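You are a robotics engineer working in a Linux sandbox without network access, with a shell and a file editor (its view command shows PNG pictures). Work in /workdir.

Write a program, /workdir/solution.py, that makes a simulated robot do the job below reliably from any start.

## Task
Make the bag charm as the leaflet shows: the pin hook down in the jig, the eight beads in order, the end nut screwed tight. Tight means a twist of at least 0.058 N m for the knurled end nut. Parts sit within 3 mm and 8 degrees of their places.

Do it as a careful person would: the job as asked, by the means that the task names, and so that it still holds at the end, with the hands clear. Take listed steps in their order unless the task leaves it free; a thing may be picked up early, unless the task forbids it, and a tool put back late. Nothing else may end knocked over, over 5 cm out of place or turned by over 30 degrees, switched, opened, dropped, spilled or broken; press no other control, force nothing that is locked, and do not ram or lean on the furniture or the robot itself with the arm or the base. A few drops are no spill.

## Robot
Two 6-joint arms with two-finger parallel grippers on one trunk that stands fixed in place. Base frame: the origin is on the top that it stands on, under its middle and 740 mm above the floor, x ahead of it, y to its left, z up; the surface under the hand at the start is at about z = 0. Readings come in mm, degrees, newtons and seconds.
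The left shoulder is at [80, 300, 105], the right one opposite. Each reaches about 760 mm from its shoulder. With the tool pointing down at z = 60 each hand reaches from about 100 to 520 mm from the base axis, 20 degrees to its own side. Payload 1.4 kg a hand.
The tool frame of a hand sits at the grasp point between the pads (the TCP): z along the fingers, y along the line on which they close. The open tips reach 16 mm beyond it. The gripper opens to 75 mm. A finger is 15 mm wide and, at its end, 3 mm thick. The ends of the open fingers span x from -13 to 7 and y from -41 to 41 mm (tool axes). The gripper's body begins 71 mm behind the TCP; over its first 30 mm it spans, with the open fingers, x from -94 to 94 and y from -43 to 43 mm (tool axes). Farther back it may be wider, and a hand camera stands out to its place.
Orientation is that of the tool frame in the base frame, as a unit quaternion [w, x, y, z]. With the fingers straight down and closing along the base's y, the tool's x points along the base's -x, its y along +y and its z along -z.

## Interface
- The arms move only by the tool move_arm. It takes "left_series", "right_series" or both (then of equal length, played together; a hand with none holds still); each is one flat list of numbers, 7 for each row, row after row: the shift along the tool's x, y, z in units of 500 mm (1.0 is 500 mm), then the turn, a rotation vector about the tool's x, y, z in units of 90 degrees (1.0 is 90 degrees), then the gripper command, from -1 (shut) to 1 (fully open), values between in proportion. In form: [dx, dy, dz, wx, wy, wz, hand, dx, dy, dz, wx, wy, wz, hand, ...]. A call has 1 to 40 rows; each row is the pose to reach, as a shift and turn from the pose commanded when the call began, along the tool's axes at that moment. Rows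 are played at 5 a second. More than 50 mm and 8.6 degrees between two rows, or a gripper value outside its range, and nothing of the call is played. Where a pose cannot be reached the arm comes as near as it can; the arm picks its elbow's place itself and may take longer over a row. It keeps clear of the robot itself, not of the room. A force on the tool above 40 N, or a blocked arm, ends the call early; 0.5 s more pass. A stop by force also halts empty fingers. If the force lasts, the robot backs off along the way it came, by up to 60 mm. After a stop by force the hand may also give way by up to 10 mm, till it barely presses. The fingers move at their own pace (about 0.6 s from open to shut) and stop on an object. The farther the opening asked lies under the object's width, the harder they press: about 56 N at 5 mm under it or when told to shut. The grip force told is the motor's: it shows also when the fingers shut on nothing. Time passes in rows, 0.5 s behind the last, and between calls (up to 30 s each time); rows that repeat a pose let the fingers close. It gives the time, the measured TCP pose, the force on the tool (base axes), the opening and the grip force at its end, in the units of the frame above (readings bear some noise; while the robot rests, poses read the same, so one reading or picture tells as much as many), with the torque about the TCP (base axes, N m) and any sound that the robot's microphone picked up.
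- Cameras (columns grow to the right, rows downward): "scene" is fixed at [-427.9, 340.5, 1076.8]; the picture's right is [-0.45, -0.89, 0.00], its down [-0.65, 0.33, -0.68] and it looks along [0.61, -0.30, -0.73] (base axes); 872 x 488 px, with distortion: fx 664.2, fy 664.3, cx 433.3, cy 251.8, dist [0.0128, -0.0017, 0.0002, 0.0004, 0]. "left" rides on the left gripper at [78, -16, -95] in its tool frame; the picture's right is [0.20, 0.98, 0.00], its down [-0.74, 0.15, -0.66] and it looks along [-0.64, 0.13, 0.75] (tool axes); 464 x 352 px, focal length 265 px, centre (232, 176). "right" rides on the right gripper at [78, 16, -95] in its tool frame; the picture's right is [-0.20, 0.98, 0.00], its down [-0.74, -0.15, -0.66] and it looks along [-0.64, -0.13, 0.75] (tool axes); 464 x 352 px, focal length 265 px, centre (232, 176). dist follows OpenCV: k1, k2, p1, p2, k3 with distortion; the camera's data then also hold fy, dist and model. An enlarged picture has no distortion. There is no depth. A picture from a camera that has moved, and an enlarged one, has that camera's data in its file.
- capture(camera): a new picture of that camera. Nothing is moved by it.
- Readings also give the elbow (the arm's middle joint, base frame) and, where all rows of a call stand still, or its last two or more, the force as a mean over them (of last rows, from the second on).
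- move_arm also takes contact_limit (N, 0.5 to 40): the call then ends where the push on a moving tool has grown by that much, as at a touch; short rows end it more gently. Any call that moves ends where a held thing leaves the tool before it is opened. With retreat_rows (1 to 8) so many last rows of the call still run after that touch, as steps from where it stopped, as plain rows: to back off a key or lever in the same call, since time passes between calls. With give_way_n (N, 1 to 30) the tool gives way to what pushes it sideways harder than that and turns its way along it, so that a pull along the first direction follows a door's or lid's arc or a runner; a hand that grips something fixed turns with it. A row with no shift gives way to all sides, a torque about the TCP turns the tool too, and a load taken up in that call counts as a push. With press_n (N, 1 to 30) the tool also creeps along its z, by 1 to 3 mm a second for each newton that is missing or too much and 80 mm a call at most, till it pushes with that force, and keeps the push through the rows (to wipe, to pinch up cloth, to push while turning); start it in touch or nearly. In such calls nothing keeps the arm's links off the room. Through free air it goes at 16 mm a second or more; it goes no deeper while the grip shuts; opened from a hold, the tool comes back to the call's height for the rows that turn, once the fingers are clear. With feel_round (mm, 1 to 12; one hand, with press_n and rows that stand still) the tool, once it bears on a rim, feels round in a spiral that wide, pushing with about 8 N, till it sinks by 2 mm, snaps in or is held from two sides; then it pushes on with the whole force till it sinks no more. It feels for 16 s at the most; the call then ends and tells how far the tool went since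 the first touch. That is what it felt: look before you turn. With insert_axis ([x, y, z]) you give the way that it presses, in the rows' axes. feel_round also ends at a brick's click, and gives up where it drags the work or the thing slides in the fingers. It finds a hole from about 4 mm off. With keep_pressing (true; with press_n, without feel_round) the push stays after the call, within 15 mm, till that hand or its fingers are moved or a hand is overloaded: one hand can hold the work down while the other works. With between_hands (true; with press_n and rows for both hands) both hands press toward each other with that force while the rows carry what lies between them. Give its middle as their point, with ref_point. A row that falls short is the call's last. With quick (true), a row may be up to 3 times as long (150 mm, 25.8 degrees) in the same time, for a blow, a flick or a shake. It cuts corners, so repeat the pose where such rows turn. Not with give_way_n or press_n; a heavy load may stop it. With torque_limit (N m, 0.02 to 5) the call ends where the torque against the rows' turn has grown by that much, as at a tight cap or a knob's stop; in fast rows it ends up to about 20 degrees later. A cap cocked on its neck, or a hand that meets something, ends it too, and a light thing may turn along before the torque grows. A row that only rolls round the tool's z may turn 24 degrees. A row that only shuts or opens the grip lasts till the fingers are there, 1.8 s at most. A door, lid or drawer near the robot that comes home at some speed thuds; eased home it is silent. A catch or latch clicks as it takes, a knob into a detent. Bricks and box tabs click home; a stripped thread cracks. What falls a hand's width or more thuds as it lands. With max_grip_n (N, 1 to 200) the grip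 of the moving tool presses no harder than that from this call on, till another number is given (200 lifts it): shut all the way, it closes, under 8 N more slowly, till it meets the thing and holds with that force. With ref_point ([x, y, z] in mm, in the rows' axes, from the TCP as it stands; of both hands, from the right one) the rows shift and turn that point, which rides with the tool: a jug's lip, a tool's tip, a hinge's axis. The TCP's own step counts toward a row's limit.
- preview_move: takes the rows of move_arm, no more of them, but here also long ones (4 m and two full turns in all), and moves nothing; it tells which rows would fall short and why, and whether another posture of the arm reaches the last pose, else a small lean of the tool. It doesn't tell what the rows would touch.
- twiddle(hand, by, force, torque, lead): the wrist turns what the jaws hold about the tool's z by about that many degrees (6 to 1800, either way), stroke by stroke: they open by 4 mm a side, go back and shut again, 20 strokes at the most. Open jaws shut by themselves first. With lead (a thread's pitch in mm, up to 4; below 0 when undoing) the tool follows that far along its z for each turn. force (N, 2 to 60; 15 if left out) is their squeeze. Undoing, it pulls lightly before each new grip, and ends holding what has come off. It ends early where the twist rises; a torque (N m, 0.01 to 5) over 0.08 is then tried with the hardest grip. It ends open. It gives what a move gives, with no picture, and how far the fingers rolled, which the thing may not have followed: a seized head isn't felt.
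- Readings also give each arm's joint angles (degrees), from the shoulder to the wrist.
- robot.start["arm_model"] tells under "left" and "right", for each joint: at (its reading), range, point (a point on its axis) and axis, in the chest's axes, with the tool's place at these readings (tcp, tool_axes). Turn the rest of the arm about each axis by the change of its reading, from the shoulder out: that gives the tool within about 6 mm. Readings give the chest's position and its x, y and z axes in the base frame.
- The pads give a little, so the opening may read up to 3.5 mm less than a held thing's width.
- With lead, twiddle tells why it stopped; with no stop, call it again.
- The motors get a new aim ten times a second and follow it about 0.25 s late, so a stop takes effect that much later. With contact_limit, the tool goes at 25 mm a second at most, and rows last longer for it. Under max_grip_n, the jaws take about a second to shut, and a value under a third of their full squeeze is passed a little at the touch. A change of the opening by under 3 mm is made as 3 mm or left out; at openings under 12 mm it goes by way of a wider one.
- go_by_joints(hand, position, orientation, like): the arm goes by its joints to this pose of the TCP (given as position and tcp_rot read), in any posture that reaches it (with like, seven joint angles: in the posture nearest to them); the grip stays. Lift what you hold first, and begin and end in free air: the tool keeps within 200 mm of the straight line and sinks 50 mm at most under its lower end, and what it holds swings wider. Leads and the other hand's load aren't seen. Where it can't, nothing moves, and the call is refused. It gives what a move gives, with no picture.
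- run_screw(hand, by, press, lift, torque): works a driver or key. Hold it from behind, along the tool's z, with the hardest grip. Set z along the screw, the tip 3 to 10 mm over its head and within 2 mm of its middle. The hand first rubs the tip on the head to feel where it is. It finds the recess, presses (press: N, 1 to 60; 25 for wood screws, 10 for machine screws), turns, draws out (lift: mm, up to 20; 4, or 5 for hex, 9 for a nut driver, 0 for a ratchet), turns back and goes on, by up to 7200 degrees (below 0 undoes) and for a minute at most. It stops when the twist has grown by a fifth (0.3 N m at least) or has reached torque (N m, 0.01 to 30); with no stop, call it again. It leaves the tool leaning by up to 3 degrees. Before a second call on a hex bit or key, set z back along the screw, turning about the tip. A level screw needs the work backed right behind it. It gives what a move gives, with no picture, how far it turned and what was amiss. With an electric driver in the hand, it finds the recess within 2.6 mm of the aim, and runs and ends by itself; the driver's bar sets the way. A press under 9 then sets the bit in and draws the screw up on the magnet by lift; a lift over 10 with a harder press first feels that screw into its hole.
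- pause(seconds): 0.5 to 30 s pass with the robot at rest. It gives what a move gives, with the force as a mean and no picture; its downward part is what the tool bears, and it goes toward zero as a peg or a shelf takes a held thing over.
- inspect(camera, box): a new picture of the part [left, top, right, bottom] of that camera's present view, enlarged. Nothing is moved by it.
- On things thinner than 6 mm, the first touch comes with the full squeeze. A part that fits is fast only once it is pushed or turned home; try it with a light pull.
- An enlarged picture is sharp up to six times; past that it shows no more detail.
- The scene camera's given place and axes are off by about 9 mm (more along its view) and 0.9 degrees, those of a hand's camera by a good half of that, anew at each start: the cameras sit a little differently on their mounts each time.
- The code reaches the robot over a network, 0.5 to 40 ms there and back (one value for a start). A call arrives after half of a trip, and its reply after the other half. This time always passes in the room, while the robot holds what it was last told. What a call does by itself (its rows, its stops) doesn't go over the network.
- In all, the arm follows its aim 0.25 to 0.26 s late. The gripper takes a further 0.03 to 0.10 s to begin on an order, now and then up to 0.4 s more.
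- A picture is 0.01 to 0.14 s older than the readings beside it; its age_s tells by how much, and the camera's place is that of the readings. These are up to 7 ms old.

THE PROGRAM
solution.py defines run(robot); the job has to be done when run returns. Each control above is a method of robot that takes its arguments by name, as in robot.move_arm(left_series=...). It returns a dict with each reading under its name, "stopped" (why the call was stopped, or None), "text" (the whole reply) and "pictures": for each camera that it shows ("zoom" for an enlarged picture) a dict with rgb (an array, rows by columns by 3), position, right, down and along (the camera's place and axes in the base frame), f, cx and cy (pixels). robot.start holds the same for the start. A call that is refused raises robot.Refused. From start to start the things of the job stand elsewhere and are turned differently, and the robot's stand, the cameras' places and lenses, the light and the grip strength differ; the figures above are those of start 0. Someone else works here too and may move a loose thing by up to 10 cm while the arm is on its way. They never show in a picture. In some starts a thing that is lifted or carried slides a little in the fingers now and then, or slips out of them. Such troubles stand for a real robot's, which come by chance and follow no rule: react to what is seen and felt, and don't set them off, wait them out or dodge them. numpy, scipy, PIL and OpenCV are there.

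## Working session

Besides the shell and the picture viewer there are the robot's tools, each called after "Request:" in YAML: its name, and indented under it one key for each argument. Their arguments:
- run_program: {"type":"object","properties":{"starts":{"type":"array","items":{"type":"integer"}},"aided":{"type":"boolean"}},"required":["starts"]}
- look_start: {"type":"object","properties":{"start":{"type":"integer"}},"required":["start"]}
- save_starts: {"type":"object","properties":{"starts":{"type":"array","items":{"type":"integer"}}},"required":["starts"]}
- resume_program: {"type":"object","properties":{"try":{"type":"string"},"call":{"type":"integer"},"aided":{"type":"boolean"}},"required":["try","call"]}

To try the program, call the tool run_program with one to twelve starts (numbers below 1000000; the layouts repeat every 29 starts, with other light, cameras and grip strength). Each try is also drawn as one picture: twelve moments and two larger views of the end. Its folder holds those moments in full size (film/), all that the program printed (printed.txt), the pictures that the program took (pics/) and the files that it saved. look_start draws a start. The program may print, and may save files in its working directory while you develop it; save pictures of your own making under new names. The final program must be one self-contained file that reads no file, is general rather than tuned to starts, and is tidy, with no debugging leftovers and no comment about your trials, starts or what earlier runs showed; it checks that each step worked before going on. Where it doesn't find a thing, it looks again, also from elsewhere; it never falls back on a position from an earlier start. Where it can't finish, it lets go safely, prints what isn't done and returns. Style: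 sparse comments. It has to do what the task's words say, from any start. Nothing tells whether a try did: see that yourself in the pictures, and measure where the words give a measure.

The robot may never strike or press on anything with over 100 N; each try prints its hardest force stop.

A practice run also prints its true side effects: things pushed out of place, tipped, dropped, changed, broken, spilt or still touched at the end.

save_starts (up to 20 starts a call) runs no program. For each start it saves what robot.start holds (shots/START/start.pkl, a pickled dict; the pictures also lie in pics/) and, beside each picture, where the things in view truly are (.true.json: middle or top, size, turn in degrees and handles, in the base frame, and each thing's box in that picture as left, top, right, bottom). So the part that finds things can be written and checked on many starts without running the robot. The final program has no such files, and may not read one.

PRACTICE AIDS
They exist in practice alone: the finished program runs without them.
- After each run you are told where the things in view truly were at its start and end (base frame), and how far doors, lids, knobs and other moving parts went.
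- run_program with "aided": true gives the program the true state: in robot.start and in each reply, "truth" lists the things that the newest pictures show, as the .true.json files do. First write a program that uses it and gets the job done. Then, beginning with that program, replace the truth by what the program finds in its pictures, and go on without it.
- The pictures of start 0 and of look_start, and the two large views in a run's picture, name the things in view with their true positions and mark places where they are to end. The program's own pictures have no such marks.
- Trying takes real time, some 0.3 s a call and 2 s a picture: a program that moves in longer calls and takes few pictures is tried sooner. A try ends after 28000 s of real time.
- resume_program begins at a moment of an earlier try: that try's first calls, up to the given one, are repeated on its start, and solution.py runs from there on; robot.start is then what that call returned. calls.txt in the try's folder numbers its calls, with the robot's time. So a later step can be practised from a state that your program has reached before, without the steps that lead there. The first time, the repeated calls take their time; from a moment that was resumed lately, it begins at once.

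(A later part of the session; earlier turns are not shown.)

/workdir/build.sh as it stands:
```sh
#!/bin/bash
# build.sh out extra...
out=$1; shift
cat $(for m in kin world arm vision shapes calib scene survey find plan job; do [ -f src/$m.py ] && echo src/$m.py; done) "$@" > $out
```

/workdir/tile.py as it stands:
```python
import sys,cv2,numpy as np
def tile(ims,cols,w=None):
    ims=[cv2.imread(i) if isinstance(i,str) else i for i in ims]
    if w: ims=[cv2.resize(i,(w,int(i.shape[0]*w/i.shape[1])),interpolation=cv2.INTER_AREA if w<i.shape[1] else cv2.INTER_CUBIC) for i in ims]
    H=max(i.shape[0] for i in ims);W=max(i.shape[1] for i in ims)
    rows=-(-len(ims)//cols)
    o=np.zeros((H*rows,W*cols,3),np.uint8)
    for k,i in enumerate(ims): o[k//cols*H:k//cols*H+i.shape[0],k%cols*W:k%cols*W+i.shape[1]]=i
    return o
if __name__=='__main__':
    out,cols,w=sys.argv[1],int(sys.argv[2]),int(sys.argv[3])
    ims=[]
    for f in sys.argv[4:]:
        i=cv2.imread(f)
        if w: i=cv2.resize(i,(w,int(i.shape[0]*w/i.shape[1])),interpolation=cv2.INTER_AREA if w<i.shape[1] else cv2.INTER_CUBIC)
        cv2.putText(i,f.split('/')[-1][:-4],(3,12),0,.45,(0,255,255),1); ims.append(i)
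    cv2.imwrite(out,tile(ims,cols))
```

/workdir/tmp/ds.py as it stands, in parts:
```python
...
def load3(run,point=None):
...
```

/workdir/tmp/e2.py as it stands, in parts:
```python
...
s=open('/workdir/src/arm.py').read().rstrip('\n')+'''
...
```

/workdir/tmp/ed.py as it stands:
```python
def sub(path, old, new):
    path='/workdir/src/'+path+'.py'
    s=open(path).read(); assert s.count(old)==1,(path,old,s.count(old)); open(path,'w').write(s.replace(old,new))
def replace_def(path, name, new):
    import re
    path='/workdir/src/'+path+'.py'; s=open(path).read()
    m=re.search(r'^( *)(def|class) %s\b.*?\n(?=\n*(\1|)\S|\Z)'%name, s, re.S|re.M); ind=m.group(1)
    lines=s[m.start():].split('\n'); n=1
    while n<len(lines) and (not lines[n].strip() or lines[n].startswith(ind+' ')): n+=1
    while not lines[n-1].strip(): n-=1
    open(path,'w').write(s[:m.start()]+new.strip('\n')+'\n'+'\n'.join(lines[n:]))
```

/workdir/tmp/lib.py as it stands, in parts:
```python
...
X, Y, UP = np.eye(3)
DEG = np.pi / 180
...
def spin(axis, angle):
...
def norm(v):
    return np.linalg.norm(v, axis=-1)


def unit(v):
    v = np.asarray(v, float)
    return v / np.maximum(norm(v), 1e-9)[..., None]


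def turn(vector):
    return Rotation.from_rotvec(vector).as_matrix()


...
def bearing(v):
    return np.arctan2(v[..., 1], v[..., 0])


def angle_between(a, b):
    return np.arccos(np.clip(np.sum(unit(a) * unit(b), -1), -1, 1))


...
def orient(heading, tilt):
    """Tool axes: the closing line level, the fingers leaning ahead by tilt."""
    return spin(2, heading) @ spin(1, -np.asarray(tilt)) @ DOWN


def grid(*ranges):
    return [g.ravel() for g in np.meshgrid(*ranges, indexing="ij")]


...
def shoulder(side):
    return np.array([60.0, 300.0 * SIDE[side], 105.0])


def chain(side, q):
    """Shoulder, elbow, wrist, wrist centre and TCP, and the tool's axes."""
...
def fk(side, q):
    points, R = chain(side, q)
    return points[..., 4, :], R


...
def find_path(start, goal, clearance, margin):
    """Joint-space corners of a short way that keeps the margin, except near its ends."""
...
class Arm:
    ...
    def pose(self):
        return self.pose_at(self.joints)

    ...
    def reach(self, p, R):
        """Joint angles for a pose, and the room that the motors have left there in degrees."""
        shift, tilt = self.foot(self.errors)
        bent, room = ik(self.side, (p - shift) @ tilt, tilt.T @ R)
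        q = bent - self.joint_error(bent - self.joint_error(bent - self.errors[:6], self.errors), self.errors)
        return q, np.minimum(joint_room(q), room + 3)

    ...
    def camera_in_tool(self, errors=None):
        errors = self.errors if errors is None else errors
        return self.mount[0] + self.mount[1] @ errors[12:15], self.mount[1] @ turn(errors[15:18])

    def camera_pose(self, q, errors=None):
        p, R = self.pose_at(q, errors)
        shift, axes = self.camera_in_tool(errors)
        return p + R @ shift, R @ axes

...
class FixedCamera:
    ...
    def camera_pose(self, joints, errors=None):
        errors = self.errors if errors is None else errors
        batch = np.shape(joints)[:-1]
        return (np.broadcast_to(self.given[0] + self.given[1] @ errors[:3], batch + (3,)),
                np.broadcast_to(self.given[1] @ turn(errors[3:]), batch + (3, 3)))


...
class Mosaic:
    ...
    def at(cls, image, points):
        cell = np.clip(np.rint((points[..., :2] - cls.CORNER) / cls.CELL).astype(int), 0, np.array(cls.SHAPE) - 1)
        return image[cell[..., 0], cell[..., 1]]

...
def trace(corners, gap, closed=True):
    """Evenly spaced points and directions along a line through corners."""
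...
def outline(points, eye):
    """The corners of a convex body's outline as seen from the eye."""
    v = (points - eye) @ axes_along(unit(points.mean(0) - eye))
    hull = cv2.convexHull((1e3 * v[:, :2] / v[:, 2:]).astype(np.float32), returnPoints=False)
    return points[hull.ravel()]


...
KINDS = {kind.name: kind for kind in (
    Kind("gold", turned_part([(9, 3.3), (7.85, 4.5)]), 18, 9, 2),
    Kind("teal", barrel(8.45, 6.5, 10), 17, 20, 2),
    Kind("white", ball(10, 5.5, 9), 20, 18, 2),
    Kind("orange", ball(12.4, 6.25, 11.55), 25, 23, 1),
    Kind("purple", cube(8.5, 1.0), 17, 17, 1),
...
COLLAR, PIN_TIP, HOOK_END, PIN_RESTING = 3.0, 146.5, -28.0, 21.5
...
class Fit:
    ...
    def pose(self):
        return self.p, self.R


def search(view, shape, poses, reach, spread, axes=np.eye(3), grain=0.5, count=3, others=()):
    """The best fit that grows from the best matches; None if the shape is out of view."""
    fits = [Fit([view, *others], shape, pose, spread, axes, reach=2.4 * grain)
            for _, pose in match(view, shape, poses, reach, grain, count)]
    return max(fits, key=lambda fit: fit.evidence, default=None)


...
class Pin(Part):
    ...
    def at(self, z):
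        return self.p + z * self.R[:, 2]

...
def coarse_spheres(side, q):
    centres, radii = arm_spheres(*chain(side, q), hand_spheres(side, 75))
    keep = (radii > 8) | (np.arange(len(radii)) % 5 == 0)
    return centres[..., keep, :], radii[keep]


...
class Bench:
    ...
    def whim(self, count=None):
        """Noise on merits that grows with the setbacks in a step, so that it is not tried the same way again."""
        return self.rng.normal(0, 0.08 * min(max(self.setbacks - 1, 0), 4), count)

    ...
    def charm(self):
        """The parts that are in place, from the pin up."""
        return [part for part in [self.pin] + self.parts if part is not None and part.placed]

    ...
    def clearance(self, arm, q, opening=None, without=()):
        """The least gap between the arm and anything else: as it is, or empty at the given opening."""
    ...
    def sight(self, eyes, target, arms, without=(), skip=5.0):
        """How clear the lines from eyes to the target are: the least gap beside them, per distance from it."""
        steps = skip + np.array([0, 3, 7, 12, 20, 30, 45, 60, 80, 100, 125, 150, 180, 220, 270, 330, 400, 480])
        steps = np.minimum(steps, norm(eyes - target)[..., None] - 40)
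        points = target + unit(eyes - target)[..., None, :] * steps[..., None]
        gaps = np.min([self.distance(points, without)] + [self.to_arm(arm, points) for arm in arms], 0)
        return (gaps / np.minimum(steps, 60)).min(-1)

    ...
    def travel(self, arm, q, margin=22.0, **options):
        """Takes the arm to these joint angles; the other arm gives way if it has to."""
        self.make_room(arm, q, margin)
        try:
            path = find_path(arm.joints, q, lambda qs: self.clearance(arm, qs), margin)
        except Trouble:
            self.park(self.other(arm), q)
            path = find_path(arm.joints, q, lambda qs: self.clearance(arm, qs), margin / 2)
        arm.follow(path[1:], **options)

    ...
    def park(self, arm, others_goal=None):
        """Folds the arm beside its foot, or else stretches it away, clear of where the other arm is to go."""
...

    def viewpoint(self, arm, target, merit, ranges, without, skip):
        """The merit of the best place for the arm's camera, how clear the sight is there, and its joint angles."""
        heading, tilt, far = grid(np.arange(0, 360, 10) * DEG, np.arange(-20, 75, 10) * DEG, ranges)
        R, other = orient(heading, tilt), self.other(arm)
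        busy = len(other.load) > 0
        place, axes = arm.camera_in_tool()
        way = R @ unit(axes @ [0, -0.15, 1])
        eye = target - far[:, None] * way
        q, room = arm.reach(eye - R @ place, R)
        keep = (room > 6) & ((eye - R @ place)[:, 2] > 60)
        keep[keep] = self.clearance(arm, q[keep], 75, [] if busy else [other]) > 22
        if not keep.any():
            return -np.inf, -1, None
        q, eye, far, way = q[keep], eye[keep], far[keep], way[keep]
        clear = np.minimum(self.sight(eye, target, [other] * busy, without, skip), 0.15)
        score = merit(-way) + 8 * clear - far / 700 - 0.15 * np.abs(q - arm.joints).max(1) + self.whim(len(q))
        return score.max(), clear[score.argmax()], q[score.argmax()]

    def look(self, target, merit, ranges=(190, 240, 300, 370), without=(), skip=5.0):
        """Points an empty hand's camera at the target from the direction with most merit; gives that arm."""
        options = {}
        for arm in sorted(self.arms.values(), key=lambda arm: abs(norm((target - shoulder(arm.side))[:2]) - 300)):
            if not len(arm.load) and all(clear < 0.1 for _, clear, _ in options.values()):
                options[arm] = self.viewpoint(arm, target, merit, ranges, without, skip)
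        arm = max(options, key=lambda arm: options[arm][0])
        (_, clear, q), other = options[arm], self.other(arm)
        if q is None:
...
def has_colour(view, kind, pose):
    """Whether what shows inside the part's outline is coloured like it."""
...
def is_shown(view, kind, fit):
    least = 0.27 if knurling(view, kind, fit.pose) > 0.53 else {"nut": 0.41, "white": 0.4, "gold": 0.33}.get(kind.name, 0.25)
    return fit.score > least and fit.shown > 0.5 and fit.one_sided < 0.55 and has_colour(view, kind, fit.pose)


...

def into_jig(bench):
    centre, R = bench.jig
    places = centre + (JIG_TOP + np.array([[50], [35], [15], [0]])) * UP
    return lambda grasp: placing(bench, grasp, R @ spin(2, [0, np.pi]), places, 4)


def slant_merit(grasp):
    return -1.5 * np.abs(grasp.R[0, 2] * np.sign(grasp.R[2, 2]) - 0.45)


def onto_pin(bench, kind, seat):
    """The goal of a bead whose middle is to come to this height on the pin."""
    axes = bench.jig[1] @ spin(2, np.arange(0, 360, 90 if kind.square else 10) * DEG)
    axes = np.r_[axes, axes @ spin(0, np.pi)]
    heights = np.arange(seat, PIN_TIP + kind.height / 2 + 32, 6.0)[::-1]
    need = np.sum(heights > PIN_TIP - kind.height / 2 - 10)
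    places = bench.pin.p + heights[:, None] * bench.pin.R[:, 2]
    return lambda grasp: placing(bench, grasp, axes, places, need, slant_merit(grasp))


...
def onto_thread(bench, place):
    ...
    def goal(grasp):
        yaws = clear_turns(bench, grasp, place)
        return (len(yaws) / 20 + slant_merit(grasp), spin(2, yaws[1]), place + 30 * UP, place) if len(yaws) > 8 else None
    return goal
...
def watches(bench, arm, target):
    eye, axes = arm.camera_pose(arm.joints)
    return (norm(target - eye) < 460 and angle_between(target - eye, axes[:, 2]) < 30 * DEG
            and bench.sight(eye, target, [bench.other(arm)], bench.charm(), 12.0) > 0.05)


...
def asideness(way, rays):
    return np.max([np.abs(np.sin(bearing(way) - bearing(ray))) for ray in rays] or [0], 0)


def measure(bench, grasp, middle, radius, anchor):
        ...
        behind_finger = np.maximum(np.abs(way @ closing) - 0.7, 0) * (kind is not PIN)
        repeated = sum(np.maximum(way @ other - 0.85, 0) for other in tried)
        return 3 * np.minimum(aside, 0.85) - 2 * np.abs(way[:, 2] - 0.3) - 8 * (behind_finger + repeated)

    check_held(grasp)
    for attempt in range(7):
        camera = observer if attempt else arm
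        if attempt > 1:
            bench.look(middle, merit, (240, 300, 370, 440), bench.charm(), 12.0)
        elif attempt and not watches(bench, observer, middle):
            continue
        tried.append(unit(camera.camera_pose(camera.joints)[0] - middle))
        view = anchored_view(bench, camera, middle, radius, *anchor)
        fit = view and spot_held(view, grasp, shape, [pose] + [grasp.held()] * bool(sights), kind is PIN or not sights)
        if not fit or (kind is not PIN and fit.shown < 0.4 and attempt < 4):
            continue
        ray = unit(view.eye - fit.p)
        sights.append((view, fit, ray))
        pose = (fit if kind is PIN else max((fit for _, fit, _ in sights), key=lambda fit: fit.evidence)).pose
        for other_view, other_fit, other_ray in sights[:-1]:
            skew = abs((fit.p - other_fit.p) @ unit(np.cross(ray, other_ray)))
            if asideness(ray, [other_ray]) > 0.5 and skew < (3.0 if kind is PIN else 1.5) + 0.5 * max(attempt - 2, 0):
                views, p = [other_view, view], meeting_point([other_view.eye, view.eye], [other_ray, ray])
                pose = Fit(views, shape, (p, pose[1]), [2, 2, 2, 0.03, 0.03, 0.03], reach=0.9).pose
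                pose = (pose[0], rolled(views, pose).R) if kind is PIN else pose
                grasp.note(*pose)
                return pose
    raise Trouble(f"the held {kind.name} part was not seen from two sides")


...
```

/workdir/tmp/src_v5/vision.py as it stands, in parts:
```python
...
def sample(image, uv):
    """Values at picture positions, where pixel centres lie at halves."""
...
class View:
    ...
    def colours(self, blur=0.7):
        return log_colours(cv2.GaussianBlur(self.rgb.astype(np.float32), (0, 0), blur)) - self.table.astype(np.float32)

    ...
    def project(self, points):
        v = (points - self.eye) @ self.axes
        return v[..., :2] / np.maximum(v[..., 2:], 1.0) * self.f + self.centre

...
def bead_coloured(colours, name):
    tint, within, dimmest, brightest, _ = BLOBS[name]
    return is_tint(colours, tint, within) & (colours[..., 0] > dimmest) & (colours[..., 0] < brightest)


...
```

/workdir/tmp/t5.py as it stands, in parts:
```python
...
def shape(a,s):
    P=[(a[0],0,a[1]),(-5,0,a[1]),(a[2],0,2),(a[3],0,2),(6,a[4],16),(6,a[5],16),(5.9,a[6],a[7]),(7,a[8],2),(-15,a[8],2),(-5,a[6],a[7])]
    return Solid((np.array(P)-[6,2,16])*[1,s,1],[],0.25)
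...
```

```bash
cd /workdir/tmp && cat lay.py && cat > t34.py <<'E'
from ds import *
for run,pt in (('029_124','traced1'),('029_117','stand_pin1')):
  b,V=load3(run,pt)
  for n in ((169,175) if '124' in run else (176,184)):
    v=V[n]; L,Rr=b.arms['left'],b.arms['right']
    for a,q,o in v.hands:
        p,R=fk(a.side,q); qq=Rotation.from_matrix(R).as_quat(); a.reading=dict(a.reading); a.reading[a.side+'_position']=p; a.reading[a.side+'_tcp_rot']=[qq[3],*qq[:3]]; a.aim=(p,R)
    L.load=np.array([[0,0,14,10.]])
    print('left',L.joints/DEG,L.pose[0],'heading',bearing(-L.pose[1][:,0])/DEG,'right',Rr.joints/DEG)
    target=b.pin.at(PIN_TIP+4); arm=Rr
    for roll in (0,30,-30,60,-60):
      heading, tilt, far = grid(np.arange(0, 360, 10) * DEG, np.arange(-20, 75, 10) * DEG, (150,190,240,300,370,440))
      place, axes = arm.camera_in_tool(); look=unit(axes @ [0, -0.15, 1])
      R = orient(heading, tilt)@turn(roll*DEG*look); way = R @ look; eye = target - far[:, None] * way
      q, room = arm.reach(eye - R @ place, R); keep = (room > 6) & ((eye - R @ place)[:, 2] > 60)
      q,far,way=q[keep],far[keep],way[keep]
      c=b.clearance(arm,q,75); c0=b.clearance(arm,q,75,[L])
      wr=np.sum((chain('right',q)[0][:,3]-shoulder('right'))*(spin(2,q[:,0])@X),-1)
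      print(' roll',roll,'reach',len(q),'alone',(c0>22).sum(),'with',(c>22).sum(),'near axis',(wr<50).sum(),[(int(f),int(bearing(-w)/DEG),int(np.arcsin(-w[2])/DEG)) for f,w in zip(far[c>22],way[c>22])][:14])
    print(' scene sight',b.sight(b.scene.camera_pose(None)[0],target,[L],b.charm(),12.),bearing(b.scene.camera_pose(None)[0]-target)/DEG, 'own cam',bearing(L.camera_pose(L.joints)[0]-target)/DEG)
E
../build.sh lib.py 2>/dev/null; cd .. && ./build.sh tmp/lib.py && cd tmp && python t34.py
```

```text
from ds import *
JIGS={0:(233,-47,135),1:(180,-50),2:(280,50),3:(280,150),4:(280,150),5:(280,100),6:(280,-50),7:(280,-50),8:(180,-100),9:(180,0),10:(280,50),11:(350,-20,0),12:(180,50),13:(280,150),14:(230,0),15:(280,150),16:(180,-50),17:(280,50),18:(280,50),19:(280,100),20:(280,150),21:(280,50),22:(280,50),23:(280,-50),24:(305,-191,135),25:(280,150),26:(280,0),27:(280,0),28:(180,50)}
def allthings(s):
    T=[]
    for c in ('scene','left','right'):
        for t in json.load(open(f'/workdir/shots/{s}/pics/000_{c}.true.json'))['things']:
            if not any(u['name']==t['name'] and u['centre']==t['centre'] for u in T): T.append(t)
    return T
def layout(s):
    start=pickle.load(open(f'/workdir/shots/{s}/start.pkl','rb')); b=Bench(types.SimpleNamespace(start=start)); T=allthings(s)
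    get=lambda n:[t for t in T if t['name']==n]
    P=lambda t:(np.array(t['centre'])*[1,1,0],spin(2,t['yaw']*DEG))
    b.boards=[P(t) for t in get('bead board')]
    pin=get('charm pin')[0]; way=spin(2,(pin['yaw']-90)*DEG)@X
    b.pin=Pin((np.array(pin['centre'])*[1,1,0]+21.5*UP-59.35*way,np.c_[UP,np.cross(way,UP),way]@spin(2,17*DEG)))
    b.rest=(b.pin.at(63.5)*[1,1,0],spin(2,(pin['yaw']-90)*DEG))
    b.leaflet=find_leaflet([b.make_view(b.scene,start['pictures']['scene'])])[0]; b.leaflet_doubt=15
    if get('leaflet'):
        t=get('leaflet')[0]; R=spin(2,t['yaw']*DEG); b.leaflet=(np.array(t['centre'])*[1,1,0]-R@Y*67,t['yaw']*DEG)
    b.clutter=np.full(Mosaic.SHAPE,500.,np.float32)
    for k,c,tilt,yaw in truth(s): b.parts.append(Part(KINDS[k],(c,spin(2,yaw*DEG)@spin(1,tilt*DEG))))
    j=JIGS[s]+(90,); b.jig=(np.array([j[0],j[1],0.]),spin(2,j[2]*DEG))
    return b,T
left [-72.     9.6   78.46  57.19   0.88  -4.71] [176.62 -92.31 209.45] heading -69.05770773162467 right [-60.14 -20.31 105.23  79.64  -0.04   1.01]
 roll 0 reach 87 alone 77 with 0 near axis 5 []
 roll 30 reach 98 alone 86 with 0 near axis 8 []
 roll -30 reach 98 alone 82 with 0 near axis 7 []
 roll 60 reach 83 alone 74 with 0 near axis 9 []
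 roll -60 reach 88 alone 61 with 0 near axis 8 []
 scene sight 0.03039061813001922 119.84828591496562 own cam 118.73205088944533
left [-72.19   9.8   78.22  57.65   0.6   -5.01] [175.69 -91.86 208.72] heading -68.89132350448983 right [-60.19 -20.17 105.24  79.49  -0.07   0.81]
 roll 0 reach 87 alone 77 with 0 near axis 5 []
 roll 30 reach 98 alone 86 with 0 near axis 8 []
 roll -30 reach 98 alone 82 with 0 near axis 7 []
 roll 60 reach 83 alone 74 with 0 near axis 9 []
 roll -60 reach 88 alone 61 with 0 near axis 8 []
 scene sight -0.05245997176260042 119.84828591496562 own cam 119.25870490837184
left [-71.2   15.39  66.88  76.47   0.41  -0.57] [179.69 -43.75 208.96] heading -69.52249238538906 right [-60.22 -21.72 105.45  79.52   2.18  -5.65]
 roll 0 reach 146 alone 127 with 0 near axis 5 []
 roll 30 reach 176 alone 154 with 1 near axis 4 [(240, -146, -11)]
 roll -30 reach 155 alone 130 with 0 near axis 5 []
 roll 60 reach 154 alone 134 with 0 near axis 4 []
 roll -60 reach 142 alone 101 with 0 near axis 3 []
 scene sight -0.006663588913451424 -126.08764422098915 own cam 117.75570753727301
left [-71.41   4.14  82.71  61.75  -0.04  -0.42] [178.63 -40.67 209.23] heading -69.92264430967441 right [-60.99 -21.51 105.95  79.15   1.8   -6.35]
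 roll 0 reach 146 alone 127 with 1 near axis 5 [(240, -136, -11)]
 roll 30 reach 176 alone 154 with 1 near axis 4 [(240, -146, -11)]
 roll -30 reach 155 alone 130 with 1 near axis 5 [(240, -86, -11)]
 roll 60 reach 154 alone 134 with 0 near axis 4 []
 roll -60 reach 142 alone 101 with 0 near axis 3 []
 scene sight 0.09054689531766143 -126.08764422098915 own cam 116.77934818723966
```

```bash
cd /workdir/tmp && cat > t35.py <<'E'
from ds import *
def setup(run,pt,n):
    b,V=load3(run,pt); v=V[n]
    for a,q,o in v.hands:
        p,R=fk(a.side,q); qq=Rotation.from_matrix(R).as_quat(); a.reading=dict(a.reading); a.reading[a.side+'_position']=p; a.reading[a.side+'_tcp_rot']=[qq[3],*qq[:3]]; a.aim=(p,R); a.reading[a.side+'_opening']=o
    return b,V
if __name__=='__main__':
    b,V=setup('029_124','traced1',169); L,arm=b.arms['left'],b.arms['right']
    target=b.pin.at(PIN_TIP+4)
    heading, tilt, far = grid(np.arange(0, 360, 10) * DEG, np.arange(-20, 95, 10) * DEG, (150,190,240,300,370,440))
    place, axes = arm.camera_in_tool(); look=unit(axes @ [0, -0.15, 1])
    R = orient(heading, tilt); way = R @ look; eye = target - far[:, None] * way
    q, room = arm.reach(eye - R @ place, R); keep = (room > 6) & ((eye - R @ place)[:, 2] > 60)
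    q,far,way=q[keep],far[keep],way[keep]
    c=b.clearance(arm,q,75); c0=b.clearance(arm,q,75,[L])
    C,r=coarse_spheres('right',q); O,s=coarse_spheres('left',L.joints)
    D=norm(C[:,:,None]-O)-s-r[:,None]
    for i in np.argsort(-c)[:16]:
        a,k=np.unravel_index(D[i].argmin(),D[i].shape)
        print(int(far[i]),int(bearing(-way[i])/DEG),int(np.arcsin(-way[i,2])/DEG),(q[i]/DEG).round(),'c %.0f c0 %.0f d %.0f'%(c[i],c0[i],D[i].min()),C[i,a].round(),r[a],O[k].round(),s[k])
E
python t35.py
```

```text
190 -106 -12 [ -5. -49. 135.  78. -70. -71.] c -64 c0 -64 d 39 [ 129. -146.  182.] 1.6 [ 147. -114.  204.] 1.6
190 -136 -12 [109. -70. 141.  55.  54.  32.] c -66 c0 -56 d 36 [ 109. -120.  190.] 2.2 [ 144. -106.  203.] 1.9
240 -126 17 [ 61. -49. 110.  78.   0.   3.] c -70 c0 42 d 35 [ 125. -184.  353.] 19.0 [ 151. -136.  314.] 13.0
190 -146 -12 [120. -52. 135.  73.  67.  67.] c -70 c0 40 d 34 [ 108. -109.  189.] 2.2 [ 144. -106.  203.] 1.9
190 -136 -22 [129. -74. 148.  61.  75.  46.] c -76 c0 -76 d 41 [ 109. -121.  178.] 2.2 [ 144. -106.  203.] 1.9
240 -126 7 [ 66. -62. 121.  71.   4.   5.] c -91 c0 -91 d 52 [ 111. -208.  333.] 19.0 [ 151. -136.  314.] 13.0
190 -116 -2 [ 23. -61. 132.  58. -40. -27.] c -102 c0 -41 d 27 [ 103. -157.  307.] 13.0 [ 151. -136.  314.] 13.0
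190 -126 -2 [ 56. -67. 134.  52.  -4.  -1.] c -108 c0 -39 d 25 [ 128. -188.  310.] 19.0 [ 151. -136.  314.] 13.0
190 -106 -2 [  9. -50. 128.  70. -56. -53.] c -112 c0 18 d 24 [ 114. -170.  307.] 13.0 [ 151. -136.  314.] 13.0
190 -146 -2 [106. -51. 129.  68.  52.  50.] c -115 c0 56 d 23 [ 106. -108.  222.] 3.5 [132. -90. 239.] 9.0
190 -136 -2 [ 91. -62. 133.  57.  34.  25.] c -116 c0 25 d 23 [ 115. -178.  310.] 19.0 [ 151. -136.  314.] 13.0
190 -126 -12 [ 55. -80. 144.  46.  -5.  -1.] c -139 c0 -139 d 37 [ 112. -132.  191.] 2.2 [ 147. -114.  204.] 1.6
190 -156 -2 [111. -38. 123.  80.  58.  74.] c -140 c0 57 d 17 [ 92. -98. 241.] 9.0 [126. -83. 255.] 13.0
190 -116 -12 [  5. -69. 141.  58. -59. -35.] c -142 c0 -142 d 38 [ 121. -137.  181.] 1.6 [ 147. -114.  204.] 1.6
150 -107 -32 [  2. -74. 166.  -1. -78.   0.] c -144 c0 22 d 16 [ 137. -121.  188.] 2.2 [ 147. -114.  204.] 1.6
150 -147 -32 [112. -78. 165.   5.  72.   3.] c -145 c0 24 d 16 [126. -95. 206.] 3.5 [ 144. -106.  203.] 1.9
```

```bash
cd /workdir/tmp && cat > t36.py <<'E'
from t35 import *
for run,pt,n in (('029_124','traced1',169),('029_117','stand_pin1',176),('029_117','stand_pin1',184)):
    b,V=setup(run,pt,n); L,arm=b.arms['left'],b.arms['right']
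    target=b.pin.at(PIN_TIP+4); print(run,n)
    heading, tilt, far = grid(np.arange(0, 360, 10) * DEG, np.arange(-50, 95, 10) * DEG, (190,240,300,370,440))
    for x,y in ((0,-.15),(0,-.5),(.6,-.45),(-.6,-.45),(0,.4),(0.65,-.2),(-.65,-.2)):
        place, axes = arm.camera_in_tool(); look=unit(axes @ [x,y, 1])
        R = orient(heading, tilt); way = R @ look; eye = target - far[:, None] * way
        q, room = arm.reach(eye - R @ place, R); keep = (room > 6) & ((eye - R @ place)[:, 2] > 60)
        q,f,way=q[keep],far[keep],way[keep]
        c=b.clearance(arm,q,75); ok=c>22
        s=b.sight(eye[keep][ok],target,[L],b.charm(),12.) if ok.any() else []
        print('  ',x,y,len(q),ok.sum(),[(int(f),int(bearing(-w)/DEG),int(np.arcsin(-w[2])/DEG),round(float(k),2)) for f,w,k in zip(f[ok],way[ok],s)][:12])
E
python t36.py
```

```text
029_124 169
   0 -0.15 34 0 []
   0 -0.5 21 0 []
   0.6 -0.45 52 5 [(240, -94, 15, 0.74), (190, -94, -11, 0.95), (190, -84, -11, 0.97), (190, -75, -2, 0.96), (190, -74, -11, 1.01)]
   -0.6 -0.45 53 2 [(190, -56, 41, 0.6), (190, -46, 41, 0.57)]
   0 0.4 140 1 [(240, -90, -12, 0.96)]
   0.65 -0.2 78 16 [(240, -93, 3, 0.85), (240, -93, -5, 0.91), (240, -92, -13, 0.96), (190, -91, -22, 1.01), (240, -83, 12, 0.83), (240, -83, 3, 0.89), (240, -83, -5, 0.94), (240, -82, -13, 0.99), (190, -81, -22, 1.04), (240, -73, 3, 0.93), (240, -73, -5, 0.98), (190, -72, -13, 1.02)]
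   -0.65 -0.2 85 8 [(240, -60, 44, 0.58), (190, -50, 44, 0.54), (240, -50, 44, 0.54), (190, -41, 49, 0.45), (190, -40, 44, 0.51), (240, -40, 44, 0.51), (190, -31, 49, 0.42), (190, -30, 44, 0.48)]
029_117 176
   0 -0.15 92 1 [(240, -136, -21, 0.9)]
   0 -0.5 62 0 []
   0.6 -0.45 97 6 [(240, -94, -10, 0.9), (240, -84, -10, 0.94), (240, -75, -1, 0.92), (240, -74, -10, 0.96), (240, -65, -1, 0.96), (240, -64, -10, 0.99)]
   -0.6 -0.45 110 9 [(300, -143, 17, 0.45), (300, -135, 25, 0.31), (240, -76, 40, 0.49), (240, -66, 40, 0.51), (240, -56, 40, 0.46), (240, -49, 47, 0.31), (240, -46, 40, 0.41), (240, -39, 47, 0.27), (240, -36, 40, 0.38)]
   0 0.4 221 6 [(300, -140, -1, 0.71), (300, -140, -11, 0.82), (300, -141, -21, 0.91), (300, -130, -1, 0.71), (240, -91, -21, 0.97), (240, -92, -31, 1.01)]
   0.65 -0.2 133 24 [(300, -102, 13, 0.63), (300, -103, 4, 0.72), (300, -92, 13, 0.7), (300, -93, 4, 0.78), (300, -93, -4, 0.86), (300, -92, -13, 0.92), (240, -91, -22, 0.97), (300, -82, 13, 0.77), (300, -83, 4, 0.84), (300, -83, -4, 0.9), (240, -82, -13, 0.95), (300, -82, -13, 0.95)]
   -0.65 -0.2 153 7 [(300, -139, 14, 0.48), (300, -131, 21, 0.37), (300, -129, 14, 0.49), (300, -61, 44, 0.43), (300, -51, 44, 0.37), (240, -41, 44, 0.33), (300, -41, 44, 0.33)]
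029_117 184
   0 -0.15 92 2 [(240, -136, -11, 0.86), (240, -136, -21, 0.94)]
   0 -0.5 62 0 []
   0.6 -0.45 97 13 [(240, -95, -1, 0.89), (240, -94, -10, 0.94), (240, -84, 7, 0.87), (240, -85, -1, 0.93), (240, -84, -10, 0.97), (190, -83, -19, 1.02), (240, -74, 7, 0.91), (240, -75, -1, 0.96), (240, -74, -10, 1.0), (190, -73, -19, 1.04), (240, -64, 7, 0.95), (240, -65, -1, 0.99)]
   -0.6 -0.45 110 11 [(300, -143, 17, 0.51), (300, -135, 25, 0.39), (240, -76, 40, 0.63), (240, -66, 40, 0.61), (240, -59, 47, 0.5), (190, -56, 40, 0.57), (240, -56, 40, 0.57), (240, -49, 47, 0.46), (240, -46, 40, 0.54), (240, -39, 47, 0.43), (240, -36, 40, 0.51)]
   0 0.4 221 8 [(300, -140, -1, 0.76), (300, -140, -11, 0.86), (300, -141, -21, 0.94), (300, -130, -1, 0.77), (240, -90, -11, 0.96), (240, -91, -21, 1.0), (240, -92, -31, 1.05), (240, -81, -21, 1.03)]
   0.65 -0.2 133 32 [(300, -102, 13, 0.71), (300, -103, 4, 0.8), (300, -92, 13, 0.77), (300, -93, 4, 0.85), (240, -93, -4, 0.91), (300, -93, -4, 0.91), (240, -92, -13, 0.96), (300, -92, -13, 0.96), (240, -91, -22, 1.01), (300, -82, 13, 0.83), (240, -83, 4, 0.89), (300, -83, 4, 0.89)]
   -0.65 -0.2 153 9 [(300, -139, 14, 0.56), (300, -131, 21, 0.46), (300, -129, 14, 0.58), (300, -61, 44, 0.55), (300, -51, 44, 0.51), (240, -41, 44, 0.47), (300, -41, 44, 0.47), (240, -31, 44, 0.45), (240, -21, 44, 0.42)]
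```

```bash
cd /workdir && python tmp/show.py w230 029_117 150-158 171-174
```

```text
(no output)
```

View /workdir/tmp/o.png

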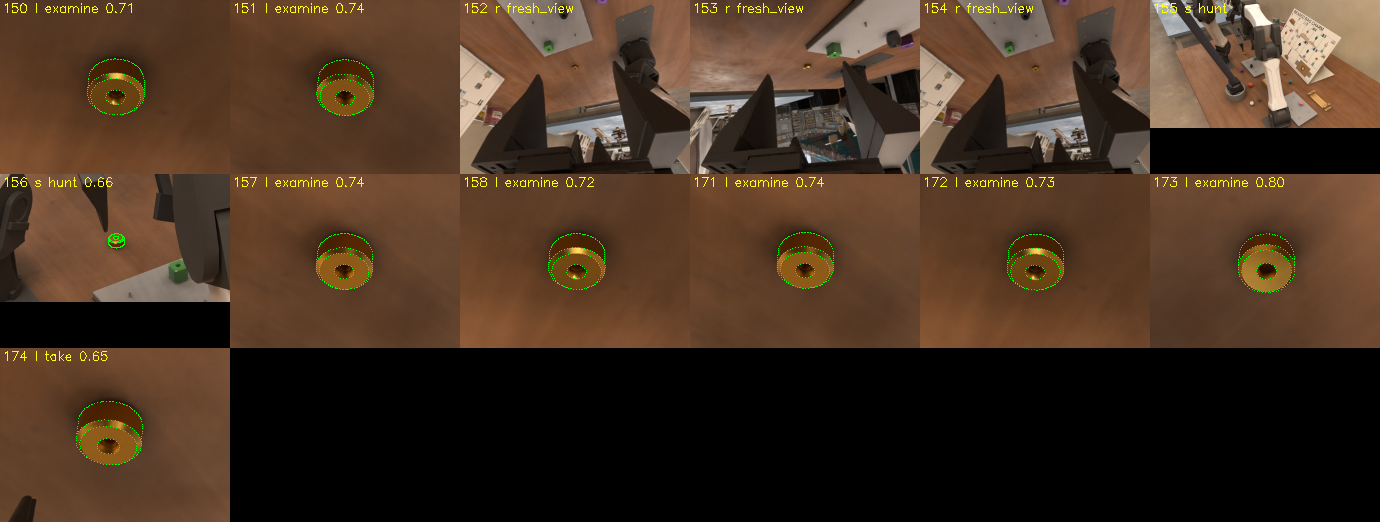

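```bash
cd /workdir && sed -n '/^def is_tint/,/^def colour_blobs/p;/^TINTS/,/}/p' src/vision.py; grep -n "def colours" -A8 src/vision.py; cd tmp; cat > t37.py <<'E'
from ds import *
b,V=load3('029_117','stand_pin1'); k=KINDS['gold']
for n in (150,151,157,158,171,172,173):
    v=V[n]; f=search(v,k.shape,[(np.array([216.6,304.9,4.5]),np.eye(3))],12,[6,6,6,.25,.25,.25])
    p,R=f.pose; rim = trace(outline(p + k.shape.points @ R.T, v.eye), 2.0)[0]
    pts = np.concatenate([p + share * (rim - p) for share in (0.25, 0.5, 0.7, 0.85)]); c=sample(v.colours(),v.project(pts))
    print(n,'%.2f'%f.score,f.one_sided.round(2),bead_coloured(c,'gold').mean().round(2),np.percentile(c,[25,50,75,90],axis=0).T.round(2).tolist())
E
python t37.py
```

```text
TINTS = {"table": (0, 0), "grey": (-0.29, 0.26), "wood": (-0.12, -0.17), "gold": (-0.05, -0.5),
         "orange": (0.41, -0.33), "teal": (-1.1, 0.31), "purple": (0.14, 0.97), "pink": (0.1, 0.41),
         "green": (-0.79, -0.2)}
def is_tint(colours, name, within):
    return norm(colours[..., 1:] - np.array(TINTS[name], np.float32)) < within


def find_leaflet(views, around=None):
    """Place and yaw of the leaflet's lower edge: printed paper with table before and beside it."""
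    slope = np.array([0, np.sin(LEAFLET_LEAN), np.cos(LEAFLET_LEAN)])
    half = LEAFLET_WIDTH / 2
    x, up = grid(np.linspace(8 - half, half - 8, 11), [6, 40, 90, 150, 210, 260, 290])
    sheet = x[:, None] * X + up[:, None] * slope
    edge = np.array([x * X - 9 * Y for x in np.linspace(5 - half, half - 5, 24)])
    sides = np.array([s * (half + 9) * X + up * slope for s in (-1, 1) for up in np.linspace(0, 150, 10)])
    maps = []
    for view in views:
        colours = view.colours()
        table = is_tint(colours, "table", 0.15) & (colours[..., 0] > -0.7)
        paper = is_tint(colours, "grey", 0.16) & (colours[..., 0] > 0.35)
        ink = cv2.morphologyEx(colours[..., 0], cv2.MORPH_BLACKHAT, np.ones((9, 9))) > 0.25
        printed = np.minimum(cv2.blur((ink * cv2.blur(paper * 1.0, (9, 9))).astype(np.float32), (31, 31)) * 40, 1)
        maps.append(((paper * (0.3 + printed) - 1.5 * table).astype(np.float32),
                     (table - 0.7 * paper).astype(np.float32)))

    def scores(x, y, yaw):
        feet, axes = np.stack([x, y, 0 * x], -1)[:, None], np.swapaxes(spin(2, yaw), 1, 2)
        total = 0
        for view, (inner, outer) in zip(views, maps):
            for points, image, weight in ((sheet, inner, 2.0), (edge, outer, 1.0), (sides, outer, 0.7)):
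                uv = view.project(feet + points @ axes)
                total = total + weight * (sample(image, uv) * view.inside(uv)).mean(1)
        return total

    def best(x, y, yaw, count):
        found = np.concatenate([scores(x[i:i + 4000], y[i:i + 4000], yaw[i:i + 4000]) for i in range(0, len(x), 4000)])
        return [(found[i], x[i], y[i], yaw[i]) for i in np.argsort(-found)[:count]]

    def polish(guess):
        for step in (8, 4, 2):
            dx, dy, dyaw = grid(*[np.arange(-2, 3) * step] * 3)
            guess = best(guess[1] + dx, guess[2] + dy, guess[3] + dyaw / half, 1)[0]
        return guess

    if around is None:
        x, y, yaw = grid(np.arange(100, 750, 20.0), np.arange(-500, 520, 20.0), np.arange(-200, 25, 7.5) * DEG)
        facing = np.abs(wrap(np.arctan2(y, x - 200) - yaw - np.pi / 2)) < 70 * DEG
        guesses = best(x[facing], y[facing], yaw[facing], 12)
    else:
        dx, dy, dyaw = grid(*[np.arange(-3, 4) * 10.0] * 3)
        guesses = best(around[0][0] + dx, around[0][1] + dy, around[1] + dyaw / half, 3)
    score, x, y, yaw = max(map(polish, guesses))
    return (np.array([x, y, 0.0]), yaw), score


def paint_spheres(view, centres, radii):
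    """Marks the pixels that these spheres cover."""
    mask = np.zeros(view.rgb.shape[:2], np.uint8)
    for centre, radius, depth in zip(centres, radii, view.depth(centres)):
        if depth > radius + 25:
            ball = centre + radius * unit(np.array(list(itertools.product((-1, 0, 1), repeat=3))))
            cv2.fillConvexPoly(mask, cv2.convexHull(view.project(ball).astype(np.int32)), 1)
    return mask > 0


def paint_hull(view, points):
    mask = np.zeros(view.rgb.shape[:2], np.uint8)
    points = points[view.depth(points) > 20]
    if len(points) > 2:
        cv2.fillConvexPoly(mask, cv2.convexHull(view.project(points).astype(np.int32)), 1)
    return mask > 0


def leaflet_points(foot, yaw, border=0.0):
    x, up = grid(np.linspace(-1, 1, 9) * (LEAFLET_WIDTH / 2 + border), np.linspace(0, LEAFLET_LENGTH + border, 7))
    return foot + np.c_[x, up * np.sin(LEAFLET_LEAN), up * np.cos(LEAFLET_LEAN)] @ spin(2, yaw).T


# tint, tolerance, range of brightness and radius of the beads that stand out by colour
BLOBS = {"teal": ("teal", 0.55, -1.3, 2, 9.5), "purple": ("purple", 0.42, -1.3, 2, 11.0),
         "orange": ("orange", 0.24, -0.7, 2, 12.8), "pink": ("pink", 0.19, -0.2, 2, 10.3),
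         "green": ("green", 0.38, -1.0, 2, 11.0), "white": ("grey", 0.17, 0.25, 2, 10.3),
         "gold": ("gold", 0.23, -0.2, 2, 8.5), "black": ("grey", 0.25, -3, -0.4, 10.0)}


def bead_coloured(colours, name):
    tint, within, dimmest, brightest, _ = BLOBS[name]
    return is_tint(colours, tint, within) & (colours[..., 0] > dimmest) & (colours[..., 0] < brightest)


def colour_blobs(view, hidden):
83:    def colours(self, blur=0.7):
84-        return log_colours(cv2.GaussianBlur(self.rgb.astype(np.float32), (0, 0), blur)) - self.table.astype(np.float32)
85-
86-    def depth(self, points):
87-        return (points - self.eye) @ self.axes[:, 2]
88-
89-    def project(self, points):
90-        v = (points - self.eye) @ self.axes
91-        return v[..., :2] / np.maximum(v[..., 2:], 1.0) * self.f + self.centre
150 0.71 0.17 0.07 [[-1.01, -0.46, -0.43, -0.24], [0.01, 0.03, 0.19, 0.3], [-1.07, -0.78, -0.75, -0.7]]
151 0.73 0.22 0.06 [[-1.01, -0.26, -0.25, -0.24], [0.02, 0.03, 0.19, 0.34], [-1.12, -0.8, -0.78, -0.67]]
157 0.74 0.2 0.08 [[-0.9, -0.15, -0.14, -0.12], [0.02, 0.02, 0.2, 0.32], [-1.16, -0.78, -0.75, -0.67]]
158 0.72 0.18 0.07 [[-0.93, -0.38, -0.35, -0.17], [0.01, 0.03, 0.16, 0.27], [-1.07, -0.76, -0.72, -0.66]]
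171 0.74 0.2 0.09 [[-0.9, -0.16, -0.15, -0.13], [0.02, 0.02, 0.16, 0.33], [-1.1, -0.78, -0.76, -0.66]]
172 0.72 0.17 0.06 [[-0.92, -0.42, -0.39, -0.25], [0.01, 0.03, 0.14, 0.28], [-1.03, -0.77, -0.74, -0.69]]
173 0.79 0.05 0.6 [[-0.72, -0.02, 0.1, 0.2], [-0.1, -0.08, 0.07, 0.3], [-0.8, -0.52, -0.49, -0.48]]
```

```bash
cd /workdir && PYTHONPATH=tmp python - <<'E'
from ed import *
replace_def('scene','viewpoint','''
    def viewpoint(self, arm, target, merit, ranges, without, skip):
        """The merit of the best place for the arm's camera, how clear the sight is there, and its joint angles.

        Where room is short, the target may come to lie at a side of the picture.
        """
        other = self.other(arm)
        busy = len(other.load) > 0
        sides = (0, -0.62, 0.62) if busy or self.setbacks else 0
        heading, tilt, far, side = grid(np.arange(0, 360, 10) * DEG, np.arange(-20, 75, 10) * DEG, ranges, sides)
        R, (place, axes) = orient(heading, tilt), arm.camera_in_tool()
        way = np.einsum("nij,nj->ni", R @ axes, unit(side[:, None] * X + [0, -0.17, 1]))
        eye = target - far[:, None] * way
        q, room = arm.reach(eye - R @ place, R)
        keep = (room > 6) & ((eye - R @ place)[:, 2] > 60)
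        keep[keep] = self.clearance(arm, q[keep], 75, [] if busy else [other]) > 22
        if not keep.any():
            return -np.inf, -1, None
        q, eye, far, way, side = q[keep], eye[keep], far[keep], way[keep], side[keep]
        clear = np.minimum(self.sight(eye, target, [other] * busy, without, skip), 0.15)
        score = merit(-way) + 8 * clear - far / 700 - side ** 2 - 0.15 * np.abs(q - arm.joints).max(1) + self.whim(len(q))
        best = np.argsort(-score)[:40]
        if busy:
            score[best] += self.clearance(arm, np.linspace(arm.joints, q[best], 9)[1:-1], 75).min(0) > 5
        return score.max(), clear[score.argmax()], q[score.argmax()]
''')
sub('scene','''        except Trouble:
            self.park(self.other(arm), q)
            path''','''        except Trouble:
            if not len(self.other(arm).load):
                self.park(self.other(arm), q)
            path''')
sub('job','angle_between(target - eye, axes[:, 2]) < 30 * DEG','angle_between(target - eye, axes[:, 2]) < 35 * DEG')
sub('job','bench.look(middle, merit, (240, 300, 370, 440), bench.charm(), 12.0)','bench.look(middle, merit, (190, 240, 300, 370, 440), bench.charm(), 12.0)')
sub('job','''            skew = abs((fit.p - other_fit.p) @ unit(np.cross(ray, other_ray)))
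            if asideness(ray, [other_ray]) > 0.5 and skew''','''            normal = np.cross(ray, other_ray)
            skew, apart = abs((fit.p - other_fit.p) @ unit(normal)), asideness(ray, [other_ray]) if attempt < 4 else norm(normal)
            if apart > 0.5 and skew''')
sub('plan','''def into_jig(bench):''','''def watch_merit(bench, grasp):
    """An arm whose foot is near the jig has little room to look at what the other one holds there."""
    return 0.025 * min(norm((bench.jig[0] - shoulder(bench.other(grasp.arm).side))[:2]) - 320, 0)


def into_jig(bench):''')
sub('plan','R @ spin(2, [0, np.pi]), places, 4)','R @ spin(2, [0, np.pi]), places, 4, watch_merit(bench, grasp))')
sub('plan','places, need, slant_merit(grasp))','places, need, slant_merit(grasp) + watch_merit(bench, grasp))')
sub('plan','''        return (len(yaws) / 20 + slant_merit(grasp), spin(2, yaws[1]), place + 30 * UP, place) if len(yaws) > 8 else None''',
'''        merit = len(yaws) / 20 + slant_merit(grasp) + watch_merit(bench, grasp)
        return (merit, spin(2, yaws[1]), place + 30 * UP, place) if len(yaws) > 8 else None''')
sub('find','''    return fit.score > least and fit.shown > 0.5 and fit.one_sided < 0.55 and has_colour(view, kind, fit.pose)''',
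'''    plain_disc = kind.name == "gold" and fit.score > 0.55   # it mirrors what is round it, so its colour varies
    return fit.score > least and fit.shown > 0.5 and fit.one_sided < 0.55 and (plain_disc or has_colour(view, kind, fit.pose))''')
E
./build.sh tmp/lib.py; cd tmp; cat > t38.py <<'E'
from t35 import *
for run,pt,n in (('029_124','traced1',169),('029_117','stand_pin1',176),('029_117','stand_pin1',184)):
    b,V=setup(run,pt,n); L,arm=b.arms['left'],b.arms['right']; L.load=np.array([[0,0,14,10.]])
    target=b.pin.at(PIN_TIP+4); ray=unit(L.camera_pose(L.joints)[0]-target); closing=L.pose[1][:,1]
    merit=lambda way: 3*np.minimum(asideness(way,[ray]),.85)-2*np.abs(way[:,2]-.3)-8*np.maximum(np.abs(way@closing)-.7,0)
    t=time.time(); s,c,q=b.viewpoint(arm,target,merit,(190,240,300,370,440),b.charm(),12.); t1=time.time()-t
    w=unit(arm.camera_pose(q)[0]-target)
    path=find_path(arm.joints,q,lambda qs:b.clearance(arm,qs),22)
    print(s,c,q/DEG,bearing(w)/DEG,np.arcsin(w[2])/DEG,asideness(w,[ray]),len(path),t1,time.time()-t)
E
python t38.py; python t23.py 8 1 15
```

```text
2.4749116360391197 0.15 [-11.89 -35.87 119.24  75.42 -47.66 -61.42] -95.0544243541453 2.7891273976572695 0.5560994448483667 2 0.1575174331665039 0.19940590858459473
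2.662912810126822 0.15 [ -0.57 -32.31 107.75  81.01 -32.86 -58.64] -94.38376615299335 12.594409050477637 0.5319820745019512 2 0.18904805183410645 0.22239232063293457
3.037639842978667 0.15 [  0.17 -42.23 111.08  81.71 -28.21 -47.25] -104.38378146278744 12.59442350806126 0.658205138001027 2 0.2170405387878418 0.2557640075683594
8 8/25s pi r t-30/7 z39 o16 d0 | go r t30/0 z14 o16 d50 | te r t40/0 z11 o16 d32 | wh r t40/0 z11 o16 d14 | or l t35/0 z11 o16 d2 | wh r t30/0 z11 o16 d2 | pu r t30/0 z11 o16 d2 | te r t40/0 z11 o16 d2 | go r t30/0 z14 o16 d2 | daring 0 | nut STAGE r t-35/0 z14 o16 -> (array([0., 0., 1.]), array([305.13, -94.31,   9.1 ]))
1 7/25s pi r t-35/-3 z40 o16 d0 | go r t40/0 z15 o16 d38 | te r t35/0 z11 o16 d38 | wh r t40/0 z12 o16 d8 | or r t30/0 z11 o16 d2 | wh r t35/0 z11 o16 d2 | pu r t40/0 z11 o16 d2 | te r t35/0 z11 o16 d2 | go r t30/0 z14 o16 d2 | nu r t25/0 z11 o16 d2
15 5/19s pi l t-15/37 z51 o16 d0 | go l t30/0 z14 o16 d50 | te l t35/0 z11 o16 d38 | wh l t35/0 z11 o16 d20 | wh r t40/0 z11 o16 d2 | pu l t30/0 z11 o16 d2 | te l t35/0 z11 o16 d2 | go l t30/0 z14 o16 d2 | daring 0 | nut STAGE r t5/0 z11 o16 -> (array([ 0.26,  0.97, -0.  ]), array([125.99,  74.23,   9.05]))
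```

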